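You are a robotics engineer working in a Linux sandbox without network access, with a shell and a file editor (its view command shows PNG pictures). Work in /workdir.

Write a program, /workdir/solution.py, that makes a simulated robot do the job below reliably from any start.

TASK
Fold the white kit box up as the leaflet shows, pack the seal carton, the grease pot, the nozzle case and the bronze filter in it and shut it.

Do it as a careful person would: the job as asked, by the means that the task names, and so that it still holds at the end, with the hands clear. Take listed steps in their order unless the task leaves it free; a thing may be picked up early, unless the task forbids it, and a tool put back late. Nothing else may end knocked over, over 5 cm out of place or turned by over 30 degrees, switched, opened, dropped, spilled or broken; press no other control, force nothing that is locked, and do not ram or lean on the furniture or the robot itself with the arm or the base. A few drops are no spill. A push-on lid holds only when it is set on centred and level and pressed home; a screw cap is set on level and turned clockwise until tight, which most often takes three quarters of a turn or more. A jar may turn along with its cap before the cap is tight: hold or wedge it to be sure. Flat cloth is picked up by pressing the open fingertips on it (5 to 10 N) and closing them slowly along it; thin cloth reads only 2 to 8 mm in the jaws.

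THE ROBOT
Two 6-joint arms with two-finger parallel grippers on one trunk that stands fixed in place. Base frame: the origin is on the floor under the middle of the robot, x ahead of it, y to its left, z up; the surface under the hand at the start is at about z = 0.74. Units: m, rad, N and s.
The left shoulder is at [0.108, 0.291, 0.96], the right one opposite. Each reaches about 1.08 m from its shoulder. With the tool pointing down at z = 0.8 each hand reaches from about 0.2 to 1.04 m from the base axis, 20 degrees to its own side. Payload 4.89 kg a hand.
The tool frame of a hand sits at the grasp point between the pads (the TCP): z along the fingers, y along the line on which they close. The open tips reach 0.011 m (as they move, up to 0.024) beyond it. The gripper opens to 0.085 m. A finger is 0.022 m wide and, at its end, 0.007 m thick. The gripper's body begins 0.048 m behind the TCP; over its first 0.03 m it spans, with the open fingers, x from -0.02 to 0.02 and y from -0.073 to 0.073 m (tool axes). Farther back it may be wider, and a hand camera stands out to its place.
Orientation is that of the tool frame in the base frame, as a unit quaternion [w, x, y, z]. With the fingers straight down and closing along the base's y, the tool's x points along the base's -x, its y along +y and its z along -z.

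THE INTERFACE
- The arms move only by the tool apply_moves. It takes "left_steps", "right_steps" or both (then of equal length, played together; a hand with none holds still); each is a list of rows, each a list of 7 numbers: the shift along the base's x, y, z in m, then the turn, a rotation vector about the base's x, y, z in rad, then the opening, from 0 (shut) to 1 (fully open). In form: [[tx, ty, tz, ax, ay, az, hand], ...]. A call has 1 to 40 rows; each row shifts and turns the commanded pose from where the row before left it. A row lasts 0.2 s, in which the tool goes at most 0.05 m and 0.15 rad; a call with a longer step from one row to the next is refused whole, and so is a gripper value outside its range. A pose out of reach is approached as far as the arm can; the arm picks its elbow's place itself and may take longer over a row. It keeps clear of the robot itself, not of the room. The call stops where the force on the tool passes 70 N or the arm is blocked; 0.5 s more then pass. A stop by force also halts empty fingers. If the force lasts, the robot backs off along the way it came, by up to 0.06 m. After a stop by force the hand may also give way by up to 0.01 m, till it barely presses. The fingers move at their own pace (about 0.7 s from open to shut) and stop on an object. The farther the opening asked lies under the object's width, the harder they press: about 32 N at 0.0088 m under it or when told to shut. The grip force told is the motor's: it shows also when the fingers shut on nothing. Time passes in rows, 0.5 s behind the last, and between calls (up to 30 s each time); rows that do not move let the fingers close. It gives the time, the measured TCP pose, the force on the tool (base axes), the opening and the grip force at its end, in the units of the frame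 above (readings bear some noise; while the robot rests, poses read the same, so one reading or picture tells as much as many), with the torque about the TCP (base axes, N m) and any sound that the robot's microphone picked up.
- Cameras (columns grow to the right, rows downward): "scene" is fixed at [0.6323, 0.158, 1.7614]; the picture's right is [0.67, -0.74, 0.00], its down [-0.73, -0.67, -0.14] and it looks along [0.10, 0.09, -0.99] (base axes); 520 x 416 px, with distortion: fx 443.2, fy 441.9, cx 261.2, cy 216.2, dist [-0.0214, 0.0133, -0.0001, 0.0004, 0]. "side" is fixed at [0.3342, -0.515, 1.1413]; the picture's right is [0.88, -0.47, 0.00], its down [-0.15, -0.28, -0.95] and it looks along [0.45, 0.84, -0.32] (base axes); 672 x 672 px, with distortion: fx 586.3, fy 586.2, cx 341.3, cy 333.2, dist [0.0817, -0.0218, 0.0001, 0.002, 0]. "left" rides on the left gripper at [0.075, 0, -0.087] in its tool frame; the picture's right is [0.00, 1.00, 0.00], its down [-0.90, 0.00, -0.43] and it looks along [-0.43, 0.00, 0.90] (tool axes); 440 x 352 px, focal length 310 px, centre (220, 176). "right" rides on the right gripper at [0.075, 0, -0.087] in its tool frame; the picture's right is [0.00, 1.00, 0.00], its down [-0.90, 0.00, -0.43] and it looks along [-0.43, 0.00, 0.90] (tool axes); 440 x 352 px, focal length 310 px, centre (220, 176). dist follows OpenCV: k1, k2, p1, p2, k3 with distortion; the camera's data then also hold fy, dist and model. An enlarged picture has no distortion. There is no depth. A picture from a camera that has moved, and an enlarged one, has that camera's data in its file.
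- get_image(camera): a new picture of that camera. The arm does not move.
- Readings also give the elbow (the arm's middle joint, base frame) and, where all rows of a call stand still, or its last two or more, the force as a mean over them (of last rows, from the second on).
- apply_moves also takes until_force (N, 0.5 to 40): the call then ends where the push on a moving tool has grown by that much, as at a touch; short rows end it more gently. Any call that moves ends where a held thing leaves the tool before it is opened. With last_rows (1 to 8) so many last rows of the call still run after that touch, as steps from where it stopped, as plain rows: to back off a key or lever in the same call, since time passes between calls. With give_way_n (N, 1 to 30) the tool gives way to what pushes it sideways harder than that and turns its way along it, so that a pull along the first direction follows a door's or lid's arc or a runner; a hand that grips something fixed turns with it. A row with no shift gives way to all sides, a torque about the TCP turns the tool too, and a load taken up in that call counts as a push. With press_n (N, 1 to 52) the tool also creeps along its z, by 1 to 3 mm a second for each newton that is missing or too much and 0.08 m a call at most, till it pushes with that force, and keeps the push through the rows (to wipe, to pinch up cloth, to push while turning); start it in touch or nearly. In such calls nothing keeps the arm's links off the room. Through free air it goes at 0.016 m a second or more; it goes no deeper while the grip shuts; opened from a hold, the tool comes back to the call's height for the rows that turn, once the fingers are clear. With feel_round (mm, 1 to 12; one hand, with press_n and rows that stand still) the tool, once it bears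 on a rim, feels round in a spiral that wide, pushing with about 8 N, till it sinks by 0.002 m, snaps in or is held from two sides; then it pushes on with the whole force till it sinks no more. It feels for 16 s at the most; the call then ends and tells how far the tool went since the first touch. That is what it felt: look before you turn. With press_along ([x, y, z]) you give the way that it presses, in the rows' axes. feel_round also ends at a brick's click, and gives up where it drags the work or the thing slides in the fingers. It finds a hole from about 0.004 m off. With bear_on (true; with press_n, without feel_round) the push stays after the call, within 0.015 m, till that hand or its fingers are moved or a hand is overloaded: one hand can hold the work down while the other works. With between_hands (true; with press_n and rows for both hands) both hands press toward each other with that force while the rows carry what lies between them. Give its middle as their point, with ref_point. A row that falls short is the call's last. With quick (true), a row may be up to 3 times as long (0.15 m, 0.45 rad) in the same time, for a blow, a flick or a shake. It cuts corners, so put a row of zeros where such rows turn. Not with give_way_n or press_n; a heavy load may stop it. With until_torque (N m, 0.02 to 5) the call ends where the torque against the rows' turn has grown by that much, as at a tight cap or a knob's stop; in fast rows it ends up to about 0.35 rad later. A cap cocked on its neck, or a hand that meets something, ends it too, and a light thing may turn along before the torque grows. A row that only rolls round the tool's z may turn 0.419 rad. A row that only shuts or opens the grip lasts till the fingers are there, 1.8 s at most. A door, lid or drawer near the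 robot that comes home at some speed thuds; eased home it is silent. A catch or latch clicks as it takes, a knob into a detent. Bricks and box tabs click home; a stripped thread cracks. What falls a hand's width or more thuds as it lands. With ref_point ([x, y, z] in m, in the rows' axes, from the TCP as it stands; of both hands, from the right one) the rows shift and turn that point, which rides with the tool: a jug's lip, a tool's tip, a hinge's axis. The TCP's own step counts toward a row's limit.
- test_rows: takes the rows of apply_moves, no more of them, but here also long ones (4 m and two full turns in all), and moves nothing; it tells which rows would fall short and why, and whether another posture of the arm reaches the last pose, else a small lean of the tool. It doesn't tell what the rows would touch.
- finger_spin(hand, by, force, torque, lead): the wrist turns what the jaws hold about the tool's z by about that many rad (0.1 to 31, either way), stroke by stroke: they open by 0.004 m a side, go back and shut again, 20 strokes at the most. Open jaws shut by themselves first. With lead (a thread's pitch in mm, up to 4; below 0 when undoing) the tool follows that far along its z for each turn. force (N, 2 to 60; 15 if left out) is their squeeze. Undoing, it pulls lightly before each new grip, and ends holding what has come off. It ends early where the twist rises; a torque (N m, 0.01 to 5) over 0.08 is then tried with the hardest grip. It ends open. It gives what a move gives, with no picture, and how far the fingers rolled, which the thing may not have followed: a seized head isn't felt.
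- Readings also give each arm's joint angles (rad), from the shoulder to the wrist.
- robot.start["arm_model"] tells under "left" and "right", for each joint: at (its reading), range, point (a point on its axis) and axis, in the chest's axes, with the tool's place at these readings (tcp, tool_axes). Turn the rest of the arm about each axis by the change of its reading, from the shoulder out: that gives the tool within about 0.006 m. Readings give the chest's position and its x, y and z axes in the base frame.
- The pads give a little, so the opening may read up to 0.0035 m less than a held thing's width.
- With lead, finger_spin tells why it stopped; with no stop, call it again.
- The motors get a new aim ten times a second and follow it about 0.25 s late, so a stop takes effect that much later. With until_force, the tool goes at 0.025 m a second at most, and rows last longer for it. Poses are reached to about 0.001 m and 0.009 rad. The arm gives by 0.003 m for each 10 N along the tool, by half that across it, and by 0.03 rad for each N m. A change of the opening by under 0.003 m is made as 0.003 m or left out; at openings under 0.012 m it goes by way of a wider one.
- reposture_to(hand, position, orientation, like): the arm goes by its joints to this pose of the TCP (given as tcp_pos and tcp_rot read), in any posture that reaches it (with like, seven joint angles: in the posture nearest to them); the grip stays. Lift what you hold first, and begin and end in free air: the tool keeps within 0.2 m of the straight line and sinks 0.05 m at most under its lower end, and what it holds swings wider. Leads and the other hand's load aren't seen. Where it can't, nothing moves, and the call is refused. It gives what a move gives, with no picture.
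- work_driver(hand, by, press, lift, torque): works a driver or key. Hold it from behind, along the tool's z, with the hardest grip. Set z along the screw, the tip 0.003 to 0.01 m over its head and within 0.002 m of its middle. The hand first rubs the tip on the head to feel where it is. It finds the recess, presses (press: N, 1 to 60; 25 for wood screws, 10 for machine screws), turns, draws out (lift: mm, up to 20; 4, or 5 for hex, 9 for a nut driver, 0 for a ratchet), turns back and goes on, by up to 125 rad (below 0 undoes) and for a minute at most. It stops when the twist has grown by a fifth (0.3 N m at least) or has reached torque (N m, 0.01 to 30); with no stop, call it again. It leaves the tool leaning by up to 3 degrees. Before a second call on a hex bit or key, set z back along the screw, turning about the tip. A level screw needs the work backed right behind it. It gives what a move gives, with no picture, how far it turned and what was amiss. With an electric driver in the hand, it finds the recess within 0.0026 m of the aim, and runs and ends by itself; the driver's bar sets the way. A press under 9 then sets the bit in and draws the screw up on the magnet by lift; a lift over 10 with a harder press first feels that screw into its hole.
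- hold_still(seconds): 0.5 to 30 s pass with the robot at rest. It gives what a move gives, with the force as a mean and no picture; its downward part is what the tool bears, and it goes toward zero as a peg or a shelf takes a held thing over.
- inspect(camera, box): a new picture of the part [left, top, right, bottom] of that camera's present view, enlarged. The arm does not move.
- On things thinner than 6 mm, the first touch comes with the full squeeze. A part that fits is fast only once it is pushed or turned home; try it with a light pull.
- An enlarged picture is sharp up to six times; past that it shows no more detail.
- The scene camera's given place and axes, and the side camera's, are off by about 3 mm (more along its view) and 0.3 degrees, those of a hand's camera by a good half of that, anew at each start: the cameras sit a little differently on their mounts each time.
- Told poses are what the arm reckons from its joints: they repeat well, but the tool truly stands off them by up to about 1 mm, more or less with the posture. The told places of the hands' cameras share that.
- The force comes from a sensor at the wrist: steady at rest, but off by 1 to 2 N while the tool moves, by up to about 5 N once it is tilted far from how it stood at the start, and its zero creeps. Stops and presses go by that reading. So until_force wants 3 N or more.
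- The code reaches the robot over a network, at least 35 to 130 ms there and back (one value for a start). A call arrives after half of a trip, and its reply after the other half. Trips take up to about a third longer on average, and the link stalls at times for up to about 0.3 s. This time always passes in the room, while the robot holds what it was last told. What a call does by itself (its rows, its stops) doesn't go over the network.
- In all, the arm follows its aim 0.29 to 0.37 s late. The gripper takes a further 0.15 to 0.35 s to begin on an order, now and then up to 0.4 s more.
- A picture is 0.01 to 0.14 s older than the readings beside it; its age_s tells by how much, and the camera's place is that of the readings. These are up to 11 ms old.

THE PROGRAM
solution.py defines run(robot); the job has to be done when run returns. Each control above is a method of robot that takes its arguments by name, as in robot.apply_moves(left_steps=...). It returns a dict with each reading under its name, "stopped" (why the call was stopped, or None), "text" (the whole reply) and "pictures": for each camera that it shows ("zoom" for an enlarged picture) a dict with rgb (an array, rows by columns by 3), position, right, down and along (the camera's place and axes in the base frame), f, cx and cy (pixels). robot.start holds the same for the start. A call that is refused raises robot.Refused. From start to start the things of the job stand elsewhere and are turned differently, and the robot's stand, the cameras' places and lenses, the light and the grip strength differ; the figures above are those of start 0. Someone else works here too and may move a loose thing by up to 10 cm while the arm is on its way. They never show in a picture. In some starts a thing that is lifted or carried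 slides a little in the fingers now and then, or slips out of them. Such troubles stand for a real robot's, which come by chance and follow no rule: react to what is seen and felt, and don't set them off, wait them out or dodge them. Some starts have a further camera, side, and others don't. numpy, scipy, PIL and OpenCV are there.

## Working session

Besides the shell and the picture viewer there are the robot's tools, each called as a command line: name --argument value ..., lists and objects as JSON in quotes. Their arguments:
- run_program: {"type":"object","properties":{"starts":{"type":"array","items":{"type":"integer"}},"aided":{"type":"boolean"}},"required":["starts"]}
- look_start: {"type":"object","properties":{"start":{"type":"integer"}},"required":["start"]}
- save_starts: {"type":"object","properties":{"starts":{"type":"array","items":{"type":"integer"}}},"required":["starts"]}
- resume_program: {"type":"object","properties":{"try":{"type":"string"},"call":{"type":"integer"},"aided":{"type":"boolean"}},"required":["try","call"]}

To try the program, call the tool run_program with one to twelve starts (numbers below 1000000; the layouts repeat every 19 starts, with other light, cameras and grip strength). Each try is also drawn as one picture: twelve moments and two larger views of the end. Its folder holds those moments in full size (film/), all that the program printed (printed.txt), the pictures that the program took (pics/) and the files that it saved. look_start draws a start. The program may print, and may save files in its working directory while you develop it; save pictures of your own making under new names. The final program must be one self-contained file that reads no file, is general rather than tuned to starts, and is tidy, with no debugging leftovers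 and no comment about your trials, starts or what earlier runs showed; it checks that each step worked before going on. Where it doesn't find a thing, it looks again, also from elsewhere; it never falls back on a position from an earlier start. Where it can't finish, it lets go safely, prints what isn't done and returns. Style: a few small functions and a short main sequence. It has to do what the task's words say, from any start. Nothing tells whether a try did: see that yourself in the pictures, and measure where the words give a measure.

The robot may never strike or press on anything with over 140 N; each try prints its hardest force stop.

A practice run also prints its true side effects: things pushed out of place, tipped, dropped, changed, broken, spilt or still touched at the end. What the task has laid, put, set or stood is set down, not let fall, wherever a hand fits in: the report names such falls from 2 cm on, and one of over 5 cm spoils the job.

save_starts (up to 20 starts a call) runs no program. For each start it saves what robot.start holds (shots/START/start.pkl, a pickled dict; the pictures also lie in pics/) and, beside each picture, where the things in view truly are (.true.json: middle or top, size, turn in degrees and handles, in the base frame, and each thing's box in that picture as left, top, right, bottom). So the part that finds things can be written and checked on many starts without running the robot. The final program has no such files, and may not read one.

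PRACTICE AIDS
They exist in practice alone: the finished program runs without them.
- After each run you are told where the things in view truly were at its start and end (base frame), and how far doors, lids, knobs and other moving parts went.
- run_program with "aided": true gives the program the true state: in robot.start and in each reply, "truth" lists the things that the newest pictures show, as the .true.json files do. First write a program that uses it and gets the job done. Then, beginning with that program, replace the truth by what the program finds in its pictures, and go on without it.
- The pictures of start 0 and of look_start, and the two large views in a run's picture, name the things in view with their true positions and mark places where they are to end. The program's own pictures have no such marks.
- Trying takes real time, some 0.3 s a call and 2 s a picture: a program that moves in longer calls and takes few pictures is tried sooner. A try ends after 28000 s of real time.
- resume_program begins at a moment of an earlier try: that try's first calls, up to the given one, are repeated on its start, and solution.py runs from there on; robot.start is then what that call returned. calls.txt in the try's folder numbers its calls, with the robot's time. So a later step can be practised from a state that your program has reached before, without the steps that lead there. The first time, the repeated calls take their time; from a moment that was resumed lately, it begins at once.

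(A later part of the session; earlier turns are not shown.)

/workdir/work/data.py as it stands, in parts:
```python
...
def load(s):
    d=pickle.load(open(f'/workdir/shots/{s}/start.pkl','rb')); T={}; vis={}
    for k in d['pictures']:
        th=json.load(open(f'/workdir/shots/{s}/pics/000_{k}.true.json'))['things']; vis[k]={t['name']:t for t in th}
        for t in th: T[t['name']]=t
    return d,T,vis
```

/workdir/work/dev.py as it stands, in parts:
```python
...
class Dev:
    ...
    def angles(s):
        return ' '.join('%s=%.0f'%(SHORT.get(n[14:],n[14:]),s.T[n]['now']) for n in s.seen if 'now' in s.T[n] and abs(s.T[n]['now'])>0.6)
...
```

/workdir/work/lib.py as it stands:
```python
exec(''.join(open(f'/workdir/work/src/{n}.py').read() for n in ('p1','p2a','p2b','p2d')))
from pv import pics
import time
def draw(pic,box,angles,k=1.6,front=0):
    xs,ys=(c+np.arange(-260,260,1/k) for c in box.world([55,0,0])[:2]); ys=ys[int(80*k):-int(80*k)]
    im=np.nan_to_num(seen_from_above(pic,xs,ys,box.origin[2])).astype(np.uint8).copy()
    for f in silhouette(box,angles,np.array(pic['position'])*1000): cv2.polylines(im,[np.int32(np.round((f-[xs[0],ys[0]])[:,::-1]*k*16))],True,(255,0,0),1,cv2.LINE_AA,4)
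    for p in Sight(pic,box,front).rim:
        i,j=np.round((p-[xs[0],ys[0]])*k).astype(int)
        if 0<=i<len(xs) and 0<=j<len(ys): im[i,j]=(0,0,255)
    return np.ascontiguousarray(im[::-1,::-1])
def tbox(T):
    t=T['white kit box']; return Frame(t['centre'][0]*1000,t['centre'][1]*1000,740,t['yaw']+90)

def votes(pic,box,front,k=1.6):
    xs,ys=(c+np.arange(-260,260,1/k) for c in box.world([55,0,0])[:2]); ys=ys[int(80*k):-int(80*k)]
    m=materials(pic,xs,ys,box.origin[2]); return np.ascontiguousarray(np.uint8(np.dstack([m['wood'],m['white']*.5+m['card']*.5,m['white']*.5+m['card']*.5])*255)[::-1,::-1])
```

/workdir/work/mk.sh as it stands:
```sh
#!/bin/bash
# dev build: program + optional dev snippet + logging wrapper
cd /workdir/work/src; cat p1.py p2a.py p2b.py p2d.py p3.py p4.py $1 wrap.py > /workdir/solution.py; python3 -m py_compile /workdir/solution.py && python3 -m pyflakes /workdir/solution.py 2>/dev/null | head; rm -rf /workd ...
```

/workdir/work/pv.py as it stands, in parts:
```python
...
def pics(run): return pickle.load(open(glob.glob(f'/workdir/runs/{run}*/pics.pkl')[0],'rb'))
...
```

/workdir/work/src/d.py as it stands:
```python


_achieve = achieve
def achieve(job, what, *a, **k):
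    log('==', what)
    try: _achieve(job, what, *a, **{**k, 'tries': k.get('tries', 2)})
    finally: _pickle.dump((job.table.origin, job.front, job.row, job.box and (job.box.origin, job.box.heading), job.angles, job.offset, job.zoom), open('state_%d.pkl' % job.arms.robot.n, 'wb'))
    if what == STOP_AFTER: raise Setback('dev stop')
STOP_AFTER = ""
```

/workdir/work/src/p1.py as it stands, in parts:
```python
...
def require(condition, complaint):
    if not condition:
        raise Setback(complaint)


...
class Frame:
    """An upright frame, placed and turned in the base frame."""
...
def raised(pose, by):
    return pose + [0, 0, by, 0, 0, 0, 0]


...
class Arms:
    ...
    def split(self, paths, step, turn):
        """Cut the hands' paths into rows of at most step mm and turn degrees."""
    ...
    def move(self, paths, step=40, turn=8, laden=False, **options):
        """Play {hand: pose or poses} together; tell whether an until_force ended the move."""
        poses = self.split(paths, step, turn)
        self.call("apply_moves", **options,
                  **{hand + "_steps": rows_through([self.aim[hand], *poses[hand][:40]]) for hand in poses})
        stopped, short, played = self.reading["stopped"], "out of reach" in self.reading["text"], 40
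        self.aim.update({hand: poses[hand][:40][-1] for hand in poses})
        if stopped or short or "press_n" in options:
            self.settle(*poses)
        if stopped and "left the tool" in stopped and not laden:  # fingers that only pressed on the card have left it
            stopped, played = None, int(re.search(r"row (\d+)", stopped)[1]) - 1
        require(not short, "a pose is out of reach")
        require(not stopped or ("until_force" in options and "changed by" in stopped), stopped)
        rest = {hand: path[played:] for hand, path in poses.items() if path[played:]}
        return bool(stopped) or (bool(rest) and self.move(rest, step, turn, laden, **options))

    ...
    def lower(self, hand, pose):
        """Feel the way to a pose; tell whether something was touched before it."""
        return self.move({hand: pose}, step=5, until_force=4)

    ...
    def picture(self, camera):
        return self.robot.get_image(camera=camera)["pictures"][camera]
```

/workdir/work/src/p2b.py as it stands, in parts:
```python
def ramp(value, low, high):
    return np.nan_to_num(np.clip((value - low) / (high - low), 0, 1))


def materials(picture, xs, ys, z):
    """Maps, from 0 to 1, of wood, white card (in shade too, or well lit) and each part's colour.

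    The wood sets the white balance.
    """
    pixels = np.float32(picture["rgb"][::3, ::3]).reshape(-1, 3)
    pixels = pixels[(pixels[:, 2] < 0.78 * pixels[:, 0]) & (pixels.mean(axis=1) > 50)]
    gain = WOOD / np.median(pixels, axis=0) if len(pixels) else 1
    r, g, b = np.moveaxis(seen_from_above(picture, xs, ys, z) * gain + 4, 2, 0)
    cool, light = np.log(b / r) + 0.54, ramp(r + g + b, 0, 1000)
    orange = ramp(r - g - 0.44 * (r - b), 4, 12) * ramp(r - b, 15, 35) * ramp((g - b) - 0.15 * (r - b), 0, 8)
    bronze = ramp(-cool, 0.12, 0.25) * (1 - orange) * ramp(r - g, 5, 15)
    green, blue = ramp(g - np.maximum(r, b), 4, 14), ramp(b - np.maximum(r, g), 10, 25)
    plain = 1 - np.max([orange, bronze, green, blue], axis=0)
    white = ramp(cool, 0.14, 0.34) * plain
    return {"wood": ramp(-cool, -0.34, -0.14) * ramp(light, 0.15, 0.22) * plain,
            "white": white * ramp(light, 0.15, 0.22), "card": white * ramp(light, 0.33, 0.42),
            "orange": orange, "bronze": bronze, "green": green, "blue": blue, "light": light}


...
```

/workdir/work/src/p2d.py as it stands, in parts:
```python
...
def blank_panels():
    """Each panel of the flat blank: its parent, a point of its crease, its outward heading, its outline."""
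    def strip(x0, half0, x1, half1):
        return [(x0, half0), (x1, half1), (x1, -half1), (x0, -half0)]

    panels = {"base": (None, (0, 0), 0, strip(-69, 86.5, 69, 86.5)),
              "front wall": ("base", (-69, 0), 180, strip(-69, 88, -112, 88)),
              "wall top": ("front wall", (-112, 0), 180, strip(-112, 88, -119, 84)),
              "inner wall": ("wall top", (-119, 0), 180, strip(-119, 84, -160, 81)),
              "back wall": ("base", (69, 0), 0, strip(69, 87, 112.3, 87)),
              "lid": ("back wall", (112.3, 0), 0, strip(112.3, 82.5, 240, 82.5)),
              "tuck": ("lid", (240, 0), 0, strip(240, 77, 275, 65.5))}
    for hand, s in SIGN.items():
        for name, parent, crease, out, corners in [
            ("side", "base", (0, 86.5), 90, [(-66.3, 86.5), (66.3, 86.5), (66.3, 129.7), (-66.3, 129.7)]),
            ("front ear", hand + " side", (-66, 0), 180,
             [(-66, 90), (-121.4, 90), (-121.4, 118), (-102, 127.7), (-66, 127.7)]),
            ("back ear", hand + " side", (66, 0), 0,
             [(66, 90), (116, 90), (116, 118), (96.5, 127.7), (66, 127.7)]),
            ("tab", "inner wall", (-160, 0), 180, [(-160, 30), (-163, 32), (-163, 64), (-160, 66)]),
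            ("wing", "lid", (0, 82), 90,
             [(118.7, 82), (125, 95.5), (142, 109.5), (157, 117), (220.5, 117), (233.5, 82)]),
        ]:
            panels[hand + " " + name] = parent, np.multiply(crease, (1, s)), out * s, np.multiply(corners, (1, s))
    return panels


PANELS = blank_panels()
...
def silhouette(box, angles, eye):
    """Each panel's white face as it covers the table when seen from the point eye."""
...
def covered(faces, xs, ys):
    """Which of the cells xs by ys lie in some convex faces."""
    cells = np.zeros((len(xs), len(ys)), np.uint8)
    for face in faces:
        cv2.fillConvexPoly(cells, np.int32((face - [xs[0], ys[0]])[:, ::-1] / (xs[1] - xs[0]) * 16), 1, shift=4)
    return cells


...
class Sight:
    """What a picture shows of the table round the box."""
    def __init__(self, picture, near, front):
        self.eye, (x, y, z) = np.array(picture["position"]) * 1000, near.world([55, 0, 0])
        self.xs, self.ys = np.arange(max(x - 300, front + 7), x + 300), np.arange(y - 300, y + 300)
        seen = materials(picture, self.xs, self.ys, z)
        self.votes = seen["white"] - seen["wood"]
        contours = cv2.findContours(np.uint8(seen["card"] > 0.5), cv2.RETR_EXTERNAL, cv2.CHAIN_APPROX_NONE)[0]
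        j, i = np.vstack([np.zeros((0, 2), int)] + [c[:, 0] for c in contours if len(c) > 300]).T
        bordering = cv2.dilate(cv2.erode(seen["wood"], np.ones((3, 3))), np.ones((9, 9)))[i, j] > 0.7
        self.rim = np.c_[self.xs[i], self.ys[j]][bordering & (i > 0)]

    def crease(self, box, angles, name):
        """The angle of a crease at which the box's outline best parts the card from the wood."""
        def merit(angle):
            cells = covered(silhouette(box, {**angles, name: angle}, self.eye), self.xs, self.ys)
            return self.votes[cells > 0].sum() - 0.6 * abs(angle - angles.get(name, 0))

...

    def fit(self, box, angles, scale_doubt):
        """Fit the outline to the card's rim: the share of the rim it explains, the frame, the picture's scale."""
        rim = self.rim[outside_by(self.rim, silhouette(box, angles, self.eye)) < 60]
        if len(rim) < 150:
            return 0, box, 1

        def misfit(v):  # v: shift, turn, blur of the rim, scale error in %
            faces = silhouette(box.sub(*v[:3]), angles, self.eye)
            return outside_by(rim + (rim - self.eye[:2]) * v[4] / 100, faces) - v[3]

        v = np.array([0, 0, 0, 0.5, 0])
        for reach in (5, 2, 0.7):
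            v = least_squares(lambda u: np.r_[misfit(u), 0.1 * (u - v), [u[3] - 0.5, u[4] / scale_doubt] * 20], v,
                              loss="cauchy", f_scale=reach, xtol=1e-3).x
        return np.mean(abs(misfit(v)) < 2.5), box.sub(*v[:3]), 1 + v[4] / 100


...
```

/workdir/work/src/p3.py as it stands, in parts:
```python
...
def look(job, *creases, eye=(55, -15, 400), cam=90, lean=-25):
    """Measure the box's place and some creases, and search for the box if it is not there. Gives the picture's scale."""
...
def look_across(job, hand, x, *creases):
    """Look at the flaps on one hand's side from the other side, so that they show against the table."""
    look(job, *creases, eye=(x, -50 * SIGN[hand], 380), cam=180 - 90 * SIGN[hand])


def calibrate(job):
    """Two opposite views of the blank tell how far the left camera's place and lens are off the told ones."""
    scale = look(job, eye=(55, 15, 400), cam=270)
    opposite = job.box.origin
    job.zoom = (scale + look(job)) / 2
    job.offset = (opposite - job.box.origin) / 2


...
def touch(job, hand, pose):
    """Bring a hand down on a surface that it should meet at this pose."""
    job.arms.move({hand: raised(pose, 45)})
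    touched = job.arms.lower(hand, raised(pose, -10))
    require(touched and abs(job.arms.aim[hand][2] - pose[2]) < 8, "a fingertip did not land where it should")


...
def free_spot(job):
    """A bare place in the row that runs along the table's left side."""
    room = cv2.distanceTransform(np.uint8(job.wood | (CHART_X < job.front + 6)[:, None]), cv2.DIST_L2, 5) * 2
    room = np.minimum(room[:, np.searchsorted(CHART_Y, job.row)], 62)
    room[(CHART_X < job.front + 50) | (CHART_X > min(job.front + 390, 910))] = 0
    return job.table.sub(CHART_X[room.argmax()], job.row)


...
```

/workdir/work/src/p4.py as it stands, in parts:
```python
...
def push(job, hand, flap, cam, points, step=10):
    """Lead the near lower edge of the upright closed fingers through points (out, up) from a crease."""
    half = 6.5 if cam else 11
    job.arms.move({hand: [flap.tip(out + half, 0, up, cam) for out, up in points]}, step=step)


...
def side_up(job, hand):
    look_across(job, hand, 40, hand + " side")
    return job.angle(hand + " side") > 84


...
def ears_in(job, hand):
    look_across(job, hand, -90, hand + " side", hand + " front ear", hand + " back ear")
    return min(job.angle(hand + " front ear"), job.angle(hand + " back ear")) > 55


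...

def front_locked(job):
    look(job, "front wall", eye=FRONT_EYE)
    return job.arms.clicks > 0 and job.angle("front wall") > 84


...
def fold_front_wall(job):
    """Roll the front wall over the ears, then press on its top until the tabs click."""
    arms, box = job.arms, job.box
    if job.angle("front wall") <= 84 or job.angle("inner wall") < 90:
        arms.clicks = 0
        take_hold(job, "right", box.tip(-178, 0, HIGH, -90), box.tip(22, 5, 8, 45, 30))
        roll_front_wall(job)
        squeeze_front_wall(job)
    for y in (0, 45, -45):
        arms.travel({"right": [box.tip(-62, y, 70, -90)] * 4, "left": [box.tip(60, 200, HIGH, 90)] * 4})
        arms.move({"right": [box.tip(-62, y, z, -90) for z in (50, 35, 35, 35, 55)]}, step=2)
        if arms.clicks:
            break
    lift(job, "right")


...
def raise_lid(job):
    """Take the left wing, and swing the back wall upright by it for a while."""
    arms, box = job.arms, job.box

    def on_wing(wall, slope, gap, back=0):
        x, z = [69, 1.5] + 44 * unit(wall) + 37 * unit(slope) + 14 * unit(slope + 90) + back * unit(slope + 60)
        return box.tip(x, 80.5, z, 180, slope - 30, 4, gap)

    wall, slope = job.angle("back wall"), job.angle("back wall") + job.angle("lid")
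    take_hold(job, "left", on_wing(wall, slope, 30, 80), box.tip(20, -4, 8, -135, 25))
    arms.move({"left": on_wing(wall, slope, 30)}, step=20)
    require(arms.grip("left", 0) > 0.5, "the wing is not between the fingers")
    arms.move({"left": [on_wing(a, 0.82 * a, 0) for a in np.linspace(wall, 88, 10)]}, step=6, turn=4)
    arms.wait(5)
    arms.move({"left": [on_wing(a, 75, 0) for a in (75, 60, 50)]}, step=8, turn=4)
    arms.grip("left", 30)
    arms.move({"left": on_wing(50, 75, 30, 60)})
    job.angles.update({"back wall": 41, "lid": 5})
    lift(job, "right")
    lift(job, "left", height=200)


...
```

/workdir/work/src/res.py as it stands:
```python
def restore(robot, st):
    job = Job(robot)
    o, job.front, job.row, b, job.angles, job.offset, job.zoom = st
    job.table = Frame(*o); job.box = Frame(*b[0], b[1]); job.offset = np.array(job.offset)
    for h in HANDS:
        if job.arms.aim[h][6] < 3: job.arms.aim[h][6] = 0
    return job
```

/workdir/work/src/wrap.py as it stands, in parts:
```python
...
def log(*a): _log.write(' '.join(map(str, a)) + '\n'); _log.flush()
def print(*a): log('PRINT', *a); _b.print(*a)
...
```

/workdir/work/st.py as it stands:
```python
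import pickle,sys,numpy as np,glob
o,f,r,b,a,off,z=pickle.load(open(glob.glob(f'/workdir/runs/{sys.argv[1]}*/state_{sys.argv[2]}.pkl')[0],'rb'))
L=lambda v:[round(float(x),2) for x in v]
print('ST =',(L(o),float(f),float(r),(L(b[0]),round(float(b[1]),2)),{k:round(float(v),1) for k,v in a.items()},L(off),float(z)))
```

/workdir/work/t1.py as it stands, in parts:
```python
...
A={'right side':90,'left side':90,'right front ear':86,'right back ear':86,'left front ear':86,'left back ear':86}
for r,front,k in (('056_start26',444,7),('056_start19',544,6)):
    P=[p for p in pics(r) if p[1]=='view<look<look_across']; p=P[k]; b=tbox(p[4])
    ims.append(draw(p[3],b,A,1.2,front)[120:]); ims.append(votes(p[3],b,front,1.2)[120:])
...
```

View /workdir/work/a.png

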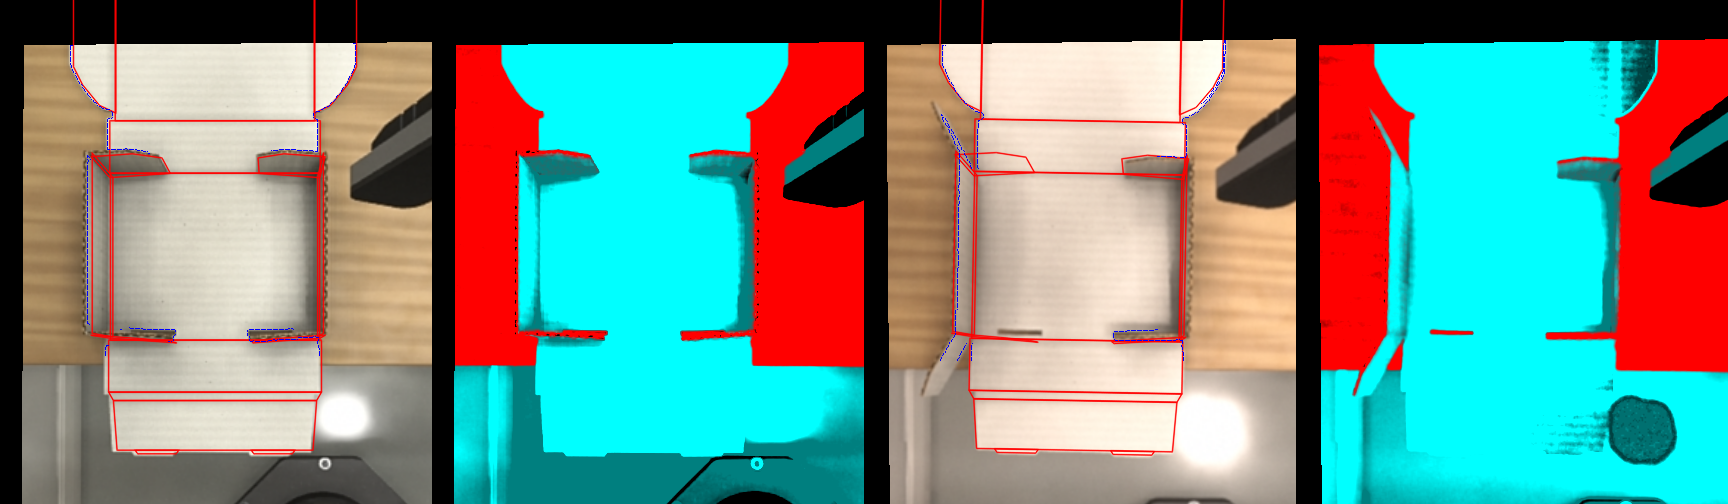

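```bash
cd /workdir/work/src; python3 - <<'E'
def sub(f,a,b):
    s=open(f).read(); assert s.count(a)==1,(f,a,s.count(a)); open(f,'w').write(s.replace(a,b))
sub('p2d.py','front + 7','front + 3')
sub('p2d.py','''        self.votes = seen["white"] - seen["wood"]
''','''        self.white, self.wood = seen["white"], seen["wood"]
''')
sub('p2d.py','''cv2.dilate(cv2.erode(seen["wood"], np.ones((3, 3))), np.ones((9, 9)))[i, j] > 0.7''','''cv2.dilate(cv2.erode(self.wood, square(7)), square(15))[i, j] > 0.7''')
s=open('p2d.py').read()
i=s.index('        def merit'); j=s.index('    def fit(')
s=s[:i]+'''        def merit(angle, leeway):
            cells = covered(silhouette(box, {**angles, name: angle}, self.eye), self.xs, self.ys)
            return (np.vdot(self.white, cv2.dilate(cells, leeway)) - np.vdot(self.wood, cv2.erode(cells, leeway))
                    - 0.6 * abs(angle - angles.get(name, 0)))

        rough = max(range(-35 if "ear" in name else 0, 111, 5), key=lambda angle: merit(angle, square(5)))
        return max(range(rough - 6, rough + 7), key=lambda angle: merit(angle, square(1)))

'''+s[j:]
s=s.replace('np.ones((9, 9))','square(9)')
open('p2d.py','w').write(s)
sub('p2b.py','def ramp(','def square(size):\n    return np.ones((size, size))\n\n\ndef ramp(')
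sub('p2b.py','np.ones((3, 3))','square(3)')
sub('p2b.py','''    green, blue = ramp(g - np.maximum(r, b), 4, 14), ramp(b - np.maximum(r, g), 10, 25)''','''    green, blue = ramp(g - np.maximum(r, b), 4, 14), ramp(b - np.maximum(r, g), 10, 25) * ramp(-light, -0.65, -0.55)''')
s=open('p3.py').read().replace('np.ones((9, 9))','square(9)').replace('np.ones((3, 3))','square(3)'); open('p3.py','w').write(s)
sub('p4.py','''    look_across(job, hand, -90, hand + " side", hand + " front ear", hand + " back ear")
''','''    look_across(job, hand, -90, hand + " front ear")
    look_across(job, hand, 60, hand + " side", hand + " back ear")
''')
sub('p4.py','''        arms.clicks = 0
''','''        look(job)
        arms.clicks = 0
''')
sub('p1.py','step=5, until_force=4','step=2.5, until_force=4')
sub('p1.py','''require(not stopped or ("until_force" in options and "changed by" in stopped), stopped)''','''require(not stopped or ("until_force" in options and ("changed by" in stopped or "limit" in stopped)), stopped)''')
sub('p3.py','raised(pose, 45)','raised(pose, 30)')
E
cd ..; cat > t2.py <<'E'
exec(open('lib.py').read())
import sys,glob
N={'white kit box '+k:k for k in PANELS}; N.update({'white kit box lid flap':'tuck','white kit box left lid wing':'left wing','white kit box right lid wing':'right wing'})
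for r,front in (('056_start26',444),('056_start19',544),('053_start22',344)):
    st=pickle.load(open(sorted(glob.glob(f'../runs/{r}/state_*'),key=lambda s:int(s.split('_')[-1][:-4]))[-1],'rb')) if 0 else None
    P=pics(r); A={}; b=None; sc=[]; E=[]
    for i,(n,who,k,pic,T) in enumerate(P):
        A.update({N[x]:t['now'] for x,t in T.items() if x in N and 'now' in t})
        if 'white kit box' in T: b=tbox(T)
        if 'calibrate' in who:
            q,f,s=Sight(pic,b,front).fit(b,{},4); sc.append(s); E.append(f.origin-b.origin)
        if who!='view<look<look_across' and 'front_locked' not in who: continue
        sg=1 if pic['down'][1]<0 else -1; hand='left' if sg>0 else 'right'
        S=Sight({**pic,'f':pic['f']/np.mean(sc),'position':pic['position']+sg*(E[0]-E[1])/2000},b,front); 
        out=''
        for prior in (-20,86):
            a=dict(A); a.update({hand+' front ear':prior,hand+' back ear':prior} if A.get(hand+' side',0)>50 else {})
            free=(hand+' side',hand+' front ear',hand+' back ear'); f=b.sub(2,-1)
            for _ in range(2):
                for k in free: a[k]=S.crease(f,a,k)
                q,f,s=S.fit(f,a,0.1)
            out+=' | %s q%.2f %s'%([a[k] for k in free],q,(f.origin-b.origin)[:2].round(1))
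        print(r[-2:],i,hand,'eyeX %.0f'%(S.eye-b.origin)[0],[round(A.get(k,0)) for k in free],out)
E
python3 t2.py
```

```text
26 24 right eyeX 40 [0, 0, 0]  | [-1, -5, 0] q0.98 [-0.3  0.2] | [-1, -5, 0] q0.98 [-0.3  0.2]
26 25 right eyeX 39 [88, 0, 0]  | [89, -14, -17] q0.98 [0.4 1.2] | [89, 34, -17] q0.98 [0.4 1.2]
26 26 left eyeX 43 [0, 0, 1]  | [9, 0, -1] q1.00 [ 0.2 -0.8] | [9, 0, -1] q1.00 [ 0.2 -0.8]
26 27 left eyeX 41 [88, 0, 1]  | [85, -19, -20] q0.97 [-0.3 -1.6] | [86, -19, -21] q0.99 [-0.3 -1. ]
26 28 right eyeX -91 [88, -17, -17]  | [89, -13, -17] q0.95 [-0.9  0.8] | [89, -12, -17] q0.95 [-0.9  0.8]
26 29 right eyeX -91 [88, -17, -17]  | [88, 70, -40] q0.96 [-0.5  1.6] | [88, 77, 89] q0.97 [-0.5  1.6]
26 30 left eyeX -89 [88, -20, 1]  | [85, -22, -22] q0.92 [-0.6 -0.9] | [85, -22, -22] q0.92 [-0.6 -0.9]
26 31 left eyeX -88 [88, 88, 1]  | [87, 73, -40] q0.98 [-0.9  0.2] | [87, 80, 89] q0.98 [-0.9  0.2]
26 36 left eyeX -89 [89, 88, 88]  | [89, 70, -41] q0.99 [-0.2  1.2] | [89, 79, 94] q0.99 [-0.2  1.2]
26 41 left eyeX -88 [89, 88, 88]  | [88, 72, -41] q0.99 [-0.7  0.2] | [88, 80, 91] q0.99 [-0.7  0.2]
26 46 left eyeX -89 [89, 88, 88]  | [89, 74, -41] q0.92 [-0.3  1. ] | [89, 80, 96] q0.92 [-0.3  1. ]
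19 32 right eyeX 39 [0, 0, 1]  | [5, -7, -2] q0.98 [-0.7  0.3] | [5, -7, -2] q0.98 [-0.7  0.3]
19 33 right eyeX 38 [88, 0, 1]  | [88, -9, -18] q0.98 [-0.3 -0.1] | [88, 19, -18] q0.98 [-0.3 -0. ]
19 34 left eyeX 40 [0, 0, 1]  | [8, -3, -2] q0.99 [ 0.3 -1.2] | [8, -3, -2] q0.99 [ 0.3 -1.2]
19 35 left eyeX 38 [91, 0, 1]  | [89, -37, -31] q0.98 [-0.1 -1.2] | [89, -37, -31] q0.98 [-0.1 -1.2]
19 36 right eyeX -91 [88, -17, -17]  | [88, -17, -19] q1.00 [-1.1 -0.9] | [88, -17, -19] q1.00 [-1.1 -0.9]
19 37 right eyeX -92 [88, 89, -17]  | [89, 70, -40] q0.90 [-1.1 -1.1] | [89, 77, 100] q0.91 [-1.1 -1.1]
19 38 left eyeX -88 [91, -29, 1]  | [90, -34, -31] q1.00 [-1.1 -0.4] | [90, -34, -31] q1.00 [-1.1 -0.4]
19 39 left eyeX -89 [91, 85, 1]  | [91, 73, -31] q0.98 [-0.5 -0.5] | [91, 79, -31] q0.98 [-0.5 -0.5]
19 44 left eyeX -92 [91, 85, -29]  | [91, 69, -36] q0.87 [-0.6 -0.5] | [91, 77, -31] q0.90 [-1.3 -0.4]
19 49 left eyeX -93 [91, 85, -29]  | [91, 69, -36] q0.91 [-0.8 -0.5] | [90, 76, 116] q0.90 [-1.4 -0.9]
19 54 left eyeX -92 [91, 85, -29]  | [91, 69, -31] q0.94 [-1.1 -0.5] | [91, 76, -31] q0.94 [-1.1 -0.5]
22 31 right eyeX 37 [0, 0, 0]  | [2, -1, 0] q0.97 [ 0.2 -0.4] | [2, -1, 0] q0.97 [ 0.2 -0.4]
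22 32 right eyeX 38 [88, 0, 0]  | [90, -18, -19] q0.95 [-0.3 -0.2] | [89, -19, -19] q0.95 [-0.2  0.1]
22 33 left eyeX 42 [0, 1, 1]  | [1, 1, 0] q1.00 [-0.3 -0.4] | [1, 1, 0] q1.00 [-0.3 -0.4]
22 34 left eyeX 39 [90, 1, 1]  | [90, -26, -25] q1.00 [-0.1 -0.7] | [90, -26, -25] q1.00 [-0.1 -0.7]
22 35 right eyeX -92 [88, -19, -19]  | [89, -18, -20] q0.99 [-0.6 -0.1] | [89, -18, -20] q0.99 [-0.6 -0.1]
22 36 right eyeX -92 [88, -19, -19]  | [90, -18, -40] q0.96 [ 0.2 -0.4] | [89, -18, 96] q0.99 [-0.3 -0.2]
22 37 left eyeX -91 [90, -24, 1]  | [90, -26, -26] q0.98 [-1.1 -0.6] | [90, -26, -26] q0.98 [-1.1 -0.6]
22 38 left eyeX -90 [90, -24, 1]  | [90, -27, -41] q0.96 [-1.7 -0.7] | [90, -27, 94] q0.96 [-1.7 -0.7]
22 39 left eyeX -58 [90, -24, 1]  | [89, -26, -40] q1.00 [-1.  -0.8] | [89, -26, 94] q1.00 [-1.  -0.8]
22 40 left eyeX -74 [90, -24, 1]  | [81, -26, 95] q0.99 [0.4 0.1] | [81, -26, 95] q0.99 [0.4 0.1]
22 44 left eyeX -143 [80, -25, 87]  | [82, -23, 97] q0.86 [0.9 5. ] | [82, -23, 97] q0.86 [0.9 5. ]
22 45 left eyeX -61 [80, -25, 87]  | [80, -25, 96] q0.99 [-0.  -0.3] | [80, -25, 96] q0.99 [-0.  -0.3]
```

```bash
cd /workdir/work/src; sed -i 's/return job.angle(hand + " side") > 84/return job.angle(hand + " side") > 82/' p4.py; ../mk.sh d.py
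```

```text
(no output)
```

run_program --starts '[22,19]' --aided true

```text
start 22: the program ran to its end; ended at 1070 s after 433 calls; force stops 0; side effects: none; picture: runs/057_start22/film.png
truly, at the start (base frame, m): white kit box middle [0.559, 0.115, 0.741], turned -75.0 degrees; seal carton middle [0.511, 0.366, 0.749], turned 91.0 degrees; white kit box inside top [0.561, 0.116, 0.743], turned -75.0 degrees; grease pot middle [0.409, 0.296, 0.75], turned -128.0 degrees; nozzle case middle [0.596, -0.065, 0.749], turned -88.0 degrees; bronze filter middle [0.529, -0.059, 0.751], turned 28.0 degrees; black caddy middle [0.585, -0.24, 0.753], turned 0.0 degrees; white kit box right side middle [0.587, 0.011, 0.741], turned to 0.0 degrees (shut 90.0, open 0.0); blue flush bottle middle [0.403, -0.124, 0.782], turned 22.0 degrees; green primer bottle middle [0.403, -0.182, 0.777], turned 22.0 degrees; white kit box right back ear middle [0.674, 0.034, 0.741], turned to 0.0 degrees (shut 90.0, open 0.0); white kit box right front ear middle [0.497, -0.012, 0.741], turned to -0.0 degrees (shut 90.0, open 0.0); yellow oil bottle middle [0.403, -0.24, 0.779], turned 22.0 degrees; white kit box right lid wing middle [0.757, 0.066, 0.741], turned to 0.0 degrees (shut 90.0, open 0.0); white kit box left side middle [0.532, 0.22, 0.741], turned to 0.0 degrees (shut 90.0, open 0.0); white kit box left back ear middle [0.62, 0.243, 0.741], turned to 0.0 degrees (shut 90.0, open 0.0)
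truly, at the end (base frame, m): white kit box middle [0.503, 0.171, 0.741], turned -89.0 degrees; seal carton middle [0.487, 0.206, 0.752], turned 1.0 degrees; white kit box inside top [0.505, 0.171, 0.743], turned -89.0 degrees; grease pot middle [0.54, 0.207, 0.753], turned -127.0 degrees; nozzle case middle [0.493, 0.133, 0.752], turned -179.0 degrees; bronze filter middle [0.548, 0.135, 0.754], turned 45.0 degrees; yellow oil bottle middle [0.403, -0.24, 0.779], turned 22.0 degrees; green primer bottle middle [0.403, -0.182, 0.777], turned 22.0 degrees; purple threadlocker bottle middle [0.403, -0.298, 0.775], turned 22.0 degrees; blue flush bottle middle [0.403, -0.124, 0.782], turned 22.0 degrees; white kit box left lid wing middle [0.506, 0.252, 0.768], turned to 93.2 degrees (shut 90.0, open 0.0); white kit box left side middle [0.502, 0.258, 0.763], turned to 89.8 degrees (shut 90.0, open 0.0); black caddy middle [0.585, -0.24, 0.753], turned 0.0 degrees; white kit box left front ear middle [0.436, 0.229, 0.763], turned to 89.5 degrees (shut 90.0, open 0.0); red sealant bottle middle [0.403, -0.356, 0.775], turned 22.0 degrees; white kit box wall top middle [0.437, 0.17, 0.785], turned to 89.0 degrees (shut 90.0, open 0.0)
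truly, parts that move: white kit box right side turns from 90 (shut) to 0 (open) degrees: 0 at the start, 0 to 146.4 on the way, 89.6 at the end; white kit box right back ear turns from 90 (shut) to 0 (open) degrees: 0 at the start, -27.9 to 170 on the way, 89.3 at the end; white kit box right front ear turns from 90 (shut) to 0 (open) degrees: -0 at the start, -27.9 to 169.4 on the way, 89.5 at the end; white kit box right lid wing turns from 90 (shut) to 0 (open) degrees: 0 at the start, 0 to 172 on the way, 94.8 at the end; white kit box left side turns from 90 (shut) to 0 (open) degrees: 0 at the start, -0.1 to 152.2 on the way, 89.8 at the end; white kit box left back ear turns from 90 (shut) to 0 (open) degrees: 0 at the start, -50.9 to 168.3 on the way, 89.3 at the end; white kit box left front ear turns from 90 (shut) to 0 (open) degrees: -0 at the start, -51 to 168.3 on the way, 89.5 at the end; white kit box front wall turns from 90 (shut) to 0 (open) degrees: -0 at the start, -0 to 89.9 on the way, 89.3 at the end
Trouble (lock the front wall): the flap slipped off the fingers.
The box is folded, packed and shut.

start 19: the program ran to its end; ended at 810 s after 321 calls; force stops 0; side effects: none; picture: runs/057_start19/film.png
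truly, at the start (base frame, m): white kit box middle [0.767, 0.197, 0.741], turned -105.0 degrees; seal carton middle [0.62, 0.364, 0.749], turned 58.0 degrees; white kit box inside top [0.769, 0.197, 0.743], turned -105.0 degrees; grease pot middle [0.652, 0.436, 0.75], turned 3.0 degrees; nozzle case middle [0.678, 0.017, 0.749], turned -26.0 degrees; bronze filter middle [0.843, 0.004, 0.751], turned 7.0 degrees; green primer bottle middle [0.603, -0.132, 0.777], turned 22.0 degrees; blue flush bottle middle [0.603, -0.074, 0.782], turned 22.0 degrees; yellow oil bottle middle [0.603, -0.19, 0.779], turned 22.0 degrees; purple threadlocker bottle middle [0.603, -0.248, 0.775], turned 22.0 degrees; red sealant bottle middle [0.603, -0.306, 0.775], turned 22.0 degrees; black caddy middle [0.785, -0.19, 0.753], turned 0.0 degrees; white kit box right front ear middle [0.649, 0.118, 0.741], turned to -0.0 degrees (shut 90.0, open 0.0); white kit box right side middle [0.739, 0.093, 0.741], turned to 0.0 degrees (shut 90.0, open 0.0); white kit box inner wall middle [0.632, 0.234, 0.741], turned to 0.0 degrees (shut 90.0, open 0.0); white kit box left front ear middle [0.706, 0.326, 0.741], turned to -0.0 degrees (shut 90.0, open 0.0)
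truly, at the end (base frame, m): white kit box middle [0.64, 0.174, 0.742], turned -90.0 degrees; seal carton middle [0.734, 0.455, 0.749], turned 90.0 degrees; white kit box inside top [0.642, 0.174, 0.743], turned -90.0 degrees; grease pot middle [0.652, 0.436, 0.75], turned 3.0 degrees; nozzle case middle [0.818, 0.455, 0.749], turned 91.0 degrees; bronze filter middle [0.897, 0.457, 0.751], turned 52.0 degrees; yellow oil bottle middle [0.603, -0.19, 0.779], turned 22.0 degrees; purple threadlocker bottle middle [0.603, -0.248, 0.775], turned 22.0 degrees; green primer bottle middle [0.603, -0.132, 0.777], turned 22.0 degrees; red sealant bottle middle [0.603, -0.306, 0.775], turned 22.0 degrees; white kit box left front ear middle [0.574, 0.235, 0.763], turned to 89.5 degrees (shut 90.0, open 0.0); white kit box wall top middle [0.574, 0.175, 0.785], turned to 87.0 degrees (shut 90.0, open 0.0); blue flush bottle middle [0.603, -0.074, 0.782], turned 22.0 degrees; white kit box left side middle [0.641, 0.261, 0.763], turned to 89.5 degrees (shut 90.0, open 0.0); white kit box front wall middle [0.57, 0.175, 0.763], turned to 89.3 degrees (shut 90.0, open 0.0); white kit box inner wall middle [0.578, 0.175, 0.764], turned to 92.0 degrees (shut 90.0, open 0.0)
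truly, parts that move: white kit box right front ear turns from 90 (shut) to 0 (open) degrees: -0 at the start, -38.7 to 171.8 on the way, 89.5 at the end; white kit box right side turns from 90 (shut) to 0 (open) degrees: 0 at the start, 0 to 149 on the way, 89.2 at the end; white kit box inner wall turns from 90 (shut) to 0 (open) degrees: 0 at the start, -1.5 to 109.3 on the way, 92 at the end; white kit box left front ear turns from 90 (shut) to 0 (open) degrees: -0 at the start, -48 to 167.9 on the way, 89.5 at the end; white kit box wall top turns from 90 (shut) to 0 (open) degrees: -0 at the start, -1.8 to 97.5 on the way, 87 at the end; white kit box front wall turns from 90 (shut) to 0 (open) degrees: -0 at the start, -0.1 to 89.9 on the way, 89.3 at the end; white kit box left side turns from 90 (shut) to 0 (open) degrees: 0 at the start, 0 to 151.4 on the way, 89.5 at the end; white kit box left back ear turns from 90 (shut) to 0 (open) degrees: 0 at the start, -47.9 to 167.4 on the way, 85.6 at the end
Trouble (set the parts aside): stopped in row 21 (left hand): the held thing left the tool; the commanded pose is now the measured one.
Trouble (lock the front wall): the flap slipped off the fingers.
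Trouble (raise the lid): a pose is out of reach.
Trouble (raise the lid): a pose is out of reach.
Not done: a pose is out of reach, and all that follows it.
```

View /workdir/runs/057_start22/film.png

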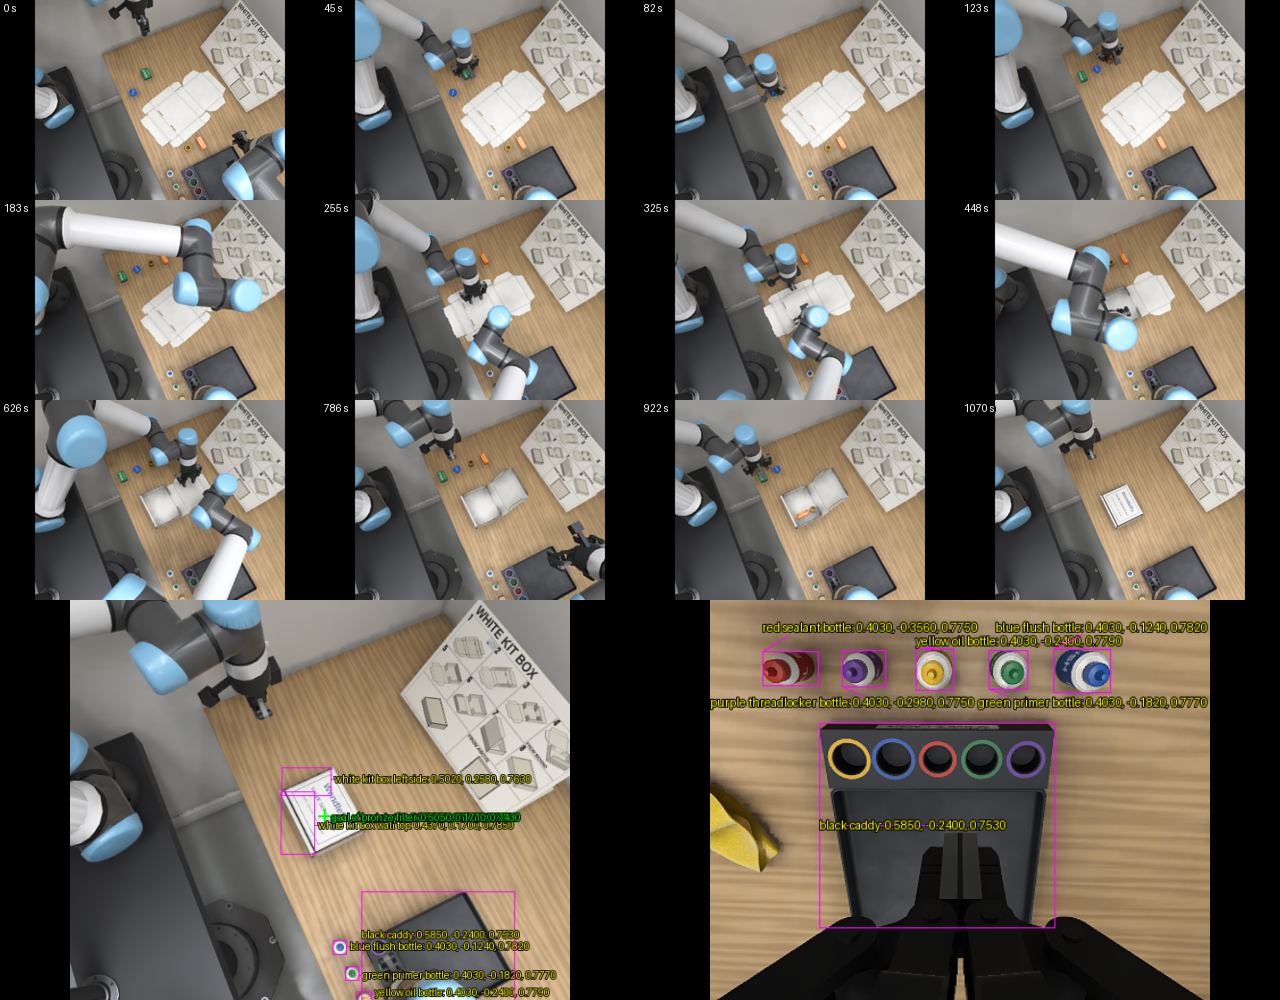

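```bash
cd /workdir; W=170 work/lg 057_start22 "== lock the front" 48 | grep -v "touch<hold\|lower<touch\|travel<take" | sed 's/<fold_front_wall//; s/<achieve//g'
```

```text
== lock the front wall
   fit 1.00 (495.9 169.5 0.83) {'front wall': 1}
   fit 0.99 (497.5 169.3 0.85) {}
189 465s hold_down<take_hold L(21 5 7.5)F(-7 1 30)g0 | 
190 467s push<peel<roll_front_wall R(-173 -1 30.5)F(-0 1 0)g0 | 
191 470s lower<peel<roll_front_wall R(-173 -1 -3.3)F(0 0 0)g0 | 
192 472s push<peel<roll_front_wall R(-170 -1 -3.6)F(-11 -0 3)g0 | box=(499,170,1,t0)
193 480s push<peel<roll_front_wall R(-105 -1 81.8)F(-0 1 1)g0 | RBE=87 FW=1 WT=-1 IW=-1 box=(500,170,1,t0)
PRINT Trouble (lock the front wall): the flap slipped off the fingers.
194 481s travel<lift<let_go L(18 5 108.9)F(0 1 -1)g0 R(-103 -2 119.7)F(-0 1 0)g0 | box=(499,170,1,t0)
   fit 0.99 (498.5 169.7 0.92) {'front wall': 2}
   fit 0.99 (499.8 169.6 0.95) {}
202 498s hold_down<take_hold L(22 5 7.4)F(-7 1 30)g0 | 
203 499s push<peel<roll_front_wall R(-173 -0 30.7)F(0 0 1)g0 | 
204 502s lower<peel<roll_front_wall R(-173 -1 -2.8)F(-0 0 1)g0 | 
205 504s push<peel<roll_front_wall R(-165 -1 -3.0)F(-4 -0 2)g0 | 
206 505s push<peel<roll_front_wall R(-165 -1 -2.9)F(-9 0 2)g0 | box=(500,170,1,t0)
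207 506s push<peel<roll_front_wall R(-165 -1 -2.8)F(-12 -1 3)g0 | box=(501,170,1,t0)
208 513s push<peel<roll_front_wall R(-103 -1 78.4)F(-3 1 4)g0 | LS=90 FW=55 WT=23 IW=10 box=(502,170,1,t0)
209 516s push<roll_front_wall R(-183 -2 60.3)F(0 0 1)g0 | FW=23 WT=9 IW=1
210 517s roll_front_wall R(-180 -12 27.6)F(-0 1 0)g0 | 
211 519s roll_front_wall R(-100 -12 67.7)F(-2 -0 1)g0 | LFE=88 FW=67 WT=18 IW=6
212 528s roll_front_wall R(-40 -11 19.8)F(4 -0 7)g0 | RS=90 RFE=90 LFE=90 FW=88 WT=98 IW=52
213 532s wait<roll_front_wall | IW=53
214 535s roll_front_wall R(-52 -11 100.0)F(-0 1 0)g0 | RS=87 RFE=87 LFE=87 FW=50 WT=56 IW=28
215 538s squeeze_front_wall R(-78 -11 44.7)F(-0 0 0)g68 | 
216 539s squeeze_front_wall R(-60 -11 48.6)F(-1 1 0)g68 | LFE=88 FW=59
217 541s squeeze_front_wall R(-50 -11 49.0)F(-2 -0 0)g56 | RFE=89 LFE=89 FW=82
218 542s squeeze_front_wall R(-55 -11 47.0)F(-2 1 1)g41 | FW=84 WT=57
219 544s squeeze_front_wall R(-53 -11 41.1)F(-2 -0 2)g41 | FW=85 WT=68 IW=30
220 546s squeeze_front_wall R(-53 -11 33.7)F(-1 2 2)g38 | FW=86 WT=77 IW=35
221 547s squeeze_front_wall R(-54 -11 23.9)F(-0 -1 2)g38 | RS=88 FW=87 WT=87 IW=40
222 548s squeeze_front_wall R(-55 -11 15.3)F(2 0 3)g34 | RS=89 FW=88 WT=94 IW=46
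223 550s squeeze_front_wall R(-56 -11 6.7)F(2 1 0)g34 | RS=90 RFE=90 LFE=90 WT=96 IW=49
224 551s travel<lift<squeeze_front_wall L(19 5 79.1)F(1 1 -1)g0 | IW=48 box=(501,170,1,t0)
225 554s squeeze_front_wall R(-58 -11 7.3)F(-0 1 0)g28 | IW=57 box=(500,170,1,t1)
226 555s squeeze_front_wall R(-59 -11 6.7)F(-0 1 1)g24 | WT=95 IW=64 box=(499,170,1,t1)
227 557s squeeze_front_wall R(-60 -11 7.3)F(0 1 0)g20 | WT=84 IW=81 BW=1 box=(498,170,1,t1)
228 559s squeeze_front_wall R(-64 -11 6.7)F(0 0 0)g13 | FW=89 WT=71 IW=104 box=(499,170,1,t1)
229 560s grip<squeeze_front_wall R(-66 -11 6.6)F(-0 1 0)g9 | FW=90 IW=109 BW=-0 box=(501,170,1,t0)
230 562s squeeze_front_wall R(-67 -11 4.0)F(-1 0 4)g9 | 
231 563s grip<squeeze_front_wall R(-65 -11 3.8)F(-0 1 1)g30 | WT=76 IW=102 box=(500,170,1,t0)
```

```bash
cd /workdir; cat > work/lg <<'E'
#!/bin/bash
# lg RUN [from-pattern] [n lines]
f=$(ls -d /workdir/runs/$1*)/log.txt
grep -v "travel<view\|PIC\|touch<hold\|lower<touch\|travel<take\|travel<lift\|travel<slide\|touch<slide" $f | sed 's/<achieve//g; s/<_run_module_as_main//; s/<fold_front_wall//; s/stopped in row//; s/; the commanded pose.*//' | awk -v p="$2" 'index($0,p){on=1} on' | cut -c1-${W:-150} | head -${3:-60}
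E
work/lg 057_start19 "== lock the front" 22 | grep peel; work/lg 057_start22 "232 " 100 | grep -v "push<peel\|push<fold\|hold_down" | head -42
```

```text
199 502s push<peel<roll_front_wall R(-173 -2 29.4)F(-1 -0 1)g0 | 
200 506s lower<peel<roll_front_wall R(-174 -3 -3.6)F(0 0 1)g0 | 
201 507s push<peel<roll_front_wall R(-171 -3 -4.9)F(-10 -0 1)g0 | WT=-1 box=(639,173,-1,t0)
202 508s push<peel<roll_front_wall R(-171 -3 -4.8)F(-12 -0 1)g0 | WT=-0 box=(640,173,-1,t0)
203 516s push<peel<roll_front_wall R(-105 -1 80.1)F(-1 0 0)g0 | IW=-1 WT=-2
213 536s push<peel<roll_front_wall R(-174 -2 29.7)F(0 0 1)g0 | 
214 540s lower<peel<roll_front_wall R(-174 -3 -4.6)F(0 0 1)g0 | 
215 542s push<peel<roll_front_wall R(-165 -3 -5.0)F(-4 -1 1)g0 | 
216 543s push<peel<roll_front_wall R(-165 -3 -5.2)F(-9 -1 1)g0 | box=(641,174,-1,t0)
217 544s push<peel<roll_front_wall R(-166 -3 -5.3)F(-11 -0 1)g0 | IW=-2 box=(642,174,-1,t0)
218 552s push<peel<roll_front_wall R(-105 -2 76.4)F(-3 -1 4)g0 | IW=12 WT=32 FW=48 box=(643,174,-1,t0)
```

```bash
cd /workdir; W=260 work/lg 057_start19 "== fold the tuck" 40 | grep -v "push<peel\|push<fold\|hold_down"; grep -A3 "== raise" runs/057_start19/log.txt | cut -c1-300|tail -1;  grep "take_hold<raise" runs/057_start19/log.txt | cut -c1-330 | head -3; grep -n "def lid_up\|def bw\|def lidup\|def raise" -A16 work/prim.py work/fw.py | head -5
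```

```text
== fold the tuck up
   fit 0.97 (640.1 174.9 -0.61) {'tuck': 0}
302 760s lower<peel<fold_tuck L(286 2 -1.5)F(0 0 2)g0 |  STOP:touch
   fit 0.97 (639.3 174.9 -0.57) {'tuck': 53}
== raise the lid
   fit 0.99 (640.2 174.9 -0.75) {'back wall': 0, 'lid': 1}
PRINT Trouble (raise the lid): a pose is out of reach.
   fit 0.99 (640.0 174.9 -0.70) {'back wall': -1, 'lid': 2}
PRINT Trouble (raise the lid): a pose is out of reach.
PRINT Not done: a pose is out of reach, and all that follows it.
321 810s travel L(-190 185 218.0)F(0 -0 1)g0 R(-190 -394 218.7)F(0 0 1)g0 | 
   fit 0.99 (640.2 174.9 -0.75) {'back wall': 0, 'lid': 1}
315 796s travel<take_hold<raise_lid L(179 70 99.2)F(1 1 -0)g30 R(19 -4 126.3)F(0 -1 0)g0 |  left hand out of reach, approached as far as the arm can: row 13 (row 13: joint 3 at its end (1 is at the shou
319 805s travel<take_hold<raise_lid L(178 71 96.3)F(0 0 -0)g30 R(20 -2 127.1)F(1 -0 0)g0 |  left hand out of reach, approached as far as the arm can: row 12 (row 12: joint 3 at its end (1 is at the shou
```

```bash
cd /workdir/work; ls ../runs/057_start22/ | tr '\n' ' '; work/lg 2>/dev/null; ./lg 057_start22 "232 5" 100 | grep -v "push<peel\|push<fold\|hold_down" | head -42; (cat src/res.py; python3 st.py 057_start22 181; cat <<'E'
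def dev(robot):
    job = restore(robot, ST); arms = job.arms
    job.box = Frame(497.5,169.3,job.table.origin[2],0.85)
    flap = job.box.sub(-69, 0, 180)
    for out in (96,94.5,93,91.5,90,88.5):
        push(job,'right',flap,90,[(out,-3)],step=3)
        if out in (96,90): arms.picture('right'); robot.inspect(camera='right', box=[150,170,290,282])
E
) > src/d.py; ./mk.sh d.py
```

```text
calls.txt film film.png log.txt pics pics.pkl printed.txt solution.py state_116.pkl state_137.pkl state_159.pkl state_181.pkl state_237.pkl state_259.pkl state_280.pkl state_298.pkl state_315.pkl state_339.pkl state_363.pkl state_387.pkl state_411.pkl state_432.pkl state_71.pkl state_91.pkl 
```

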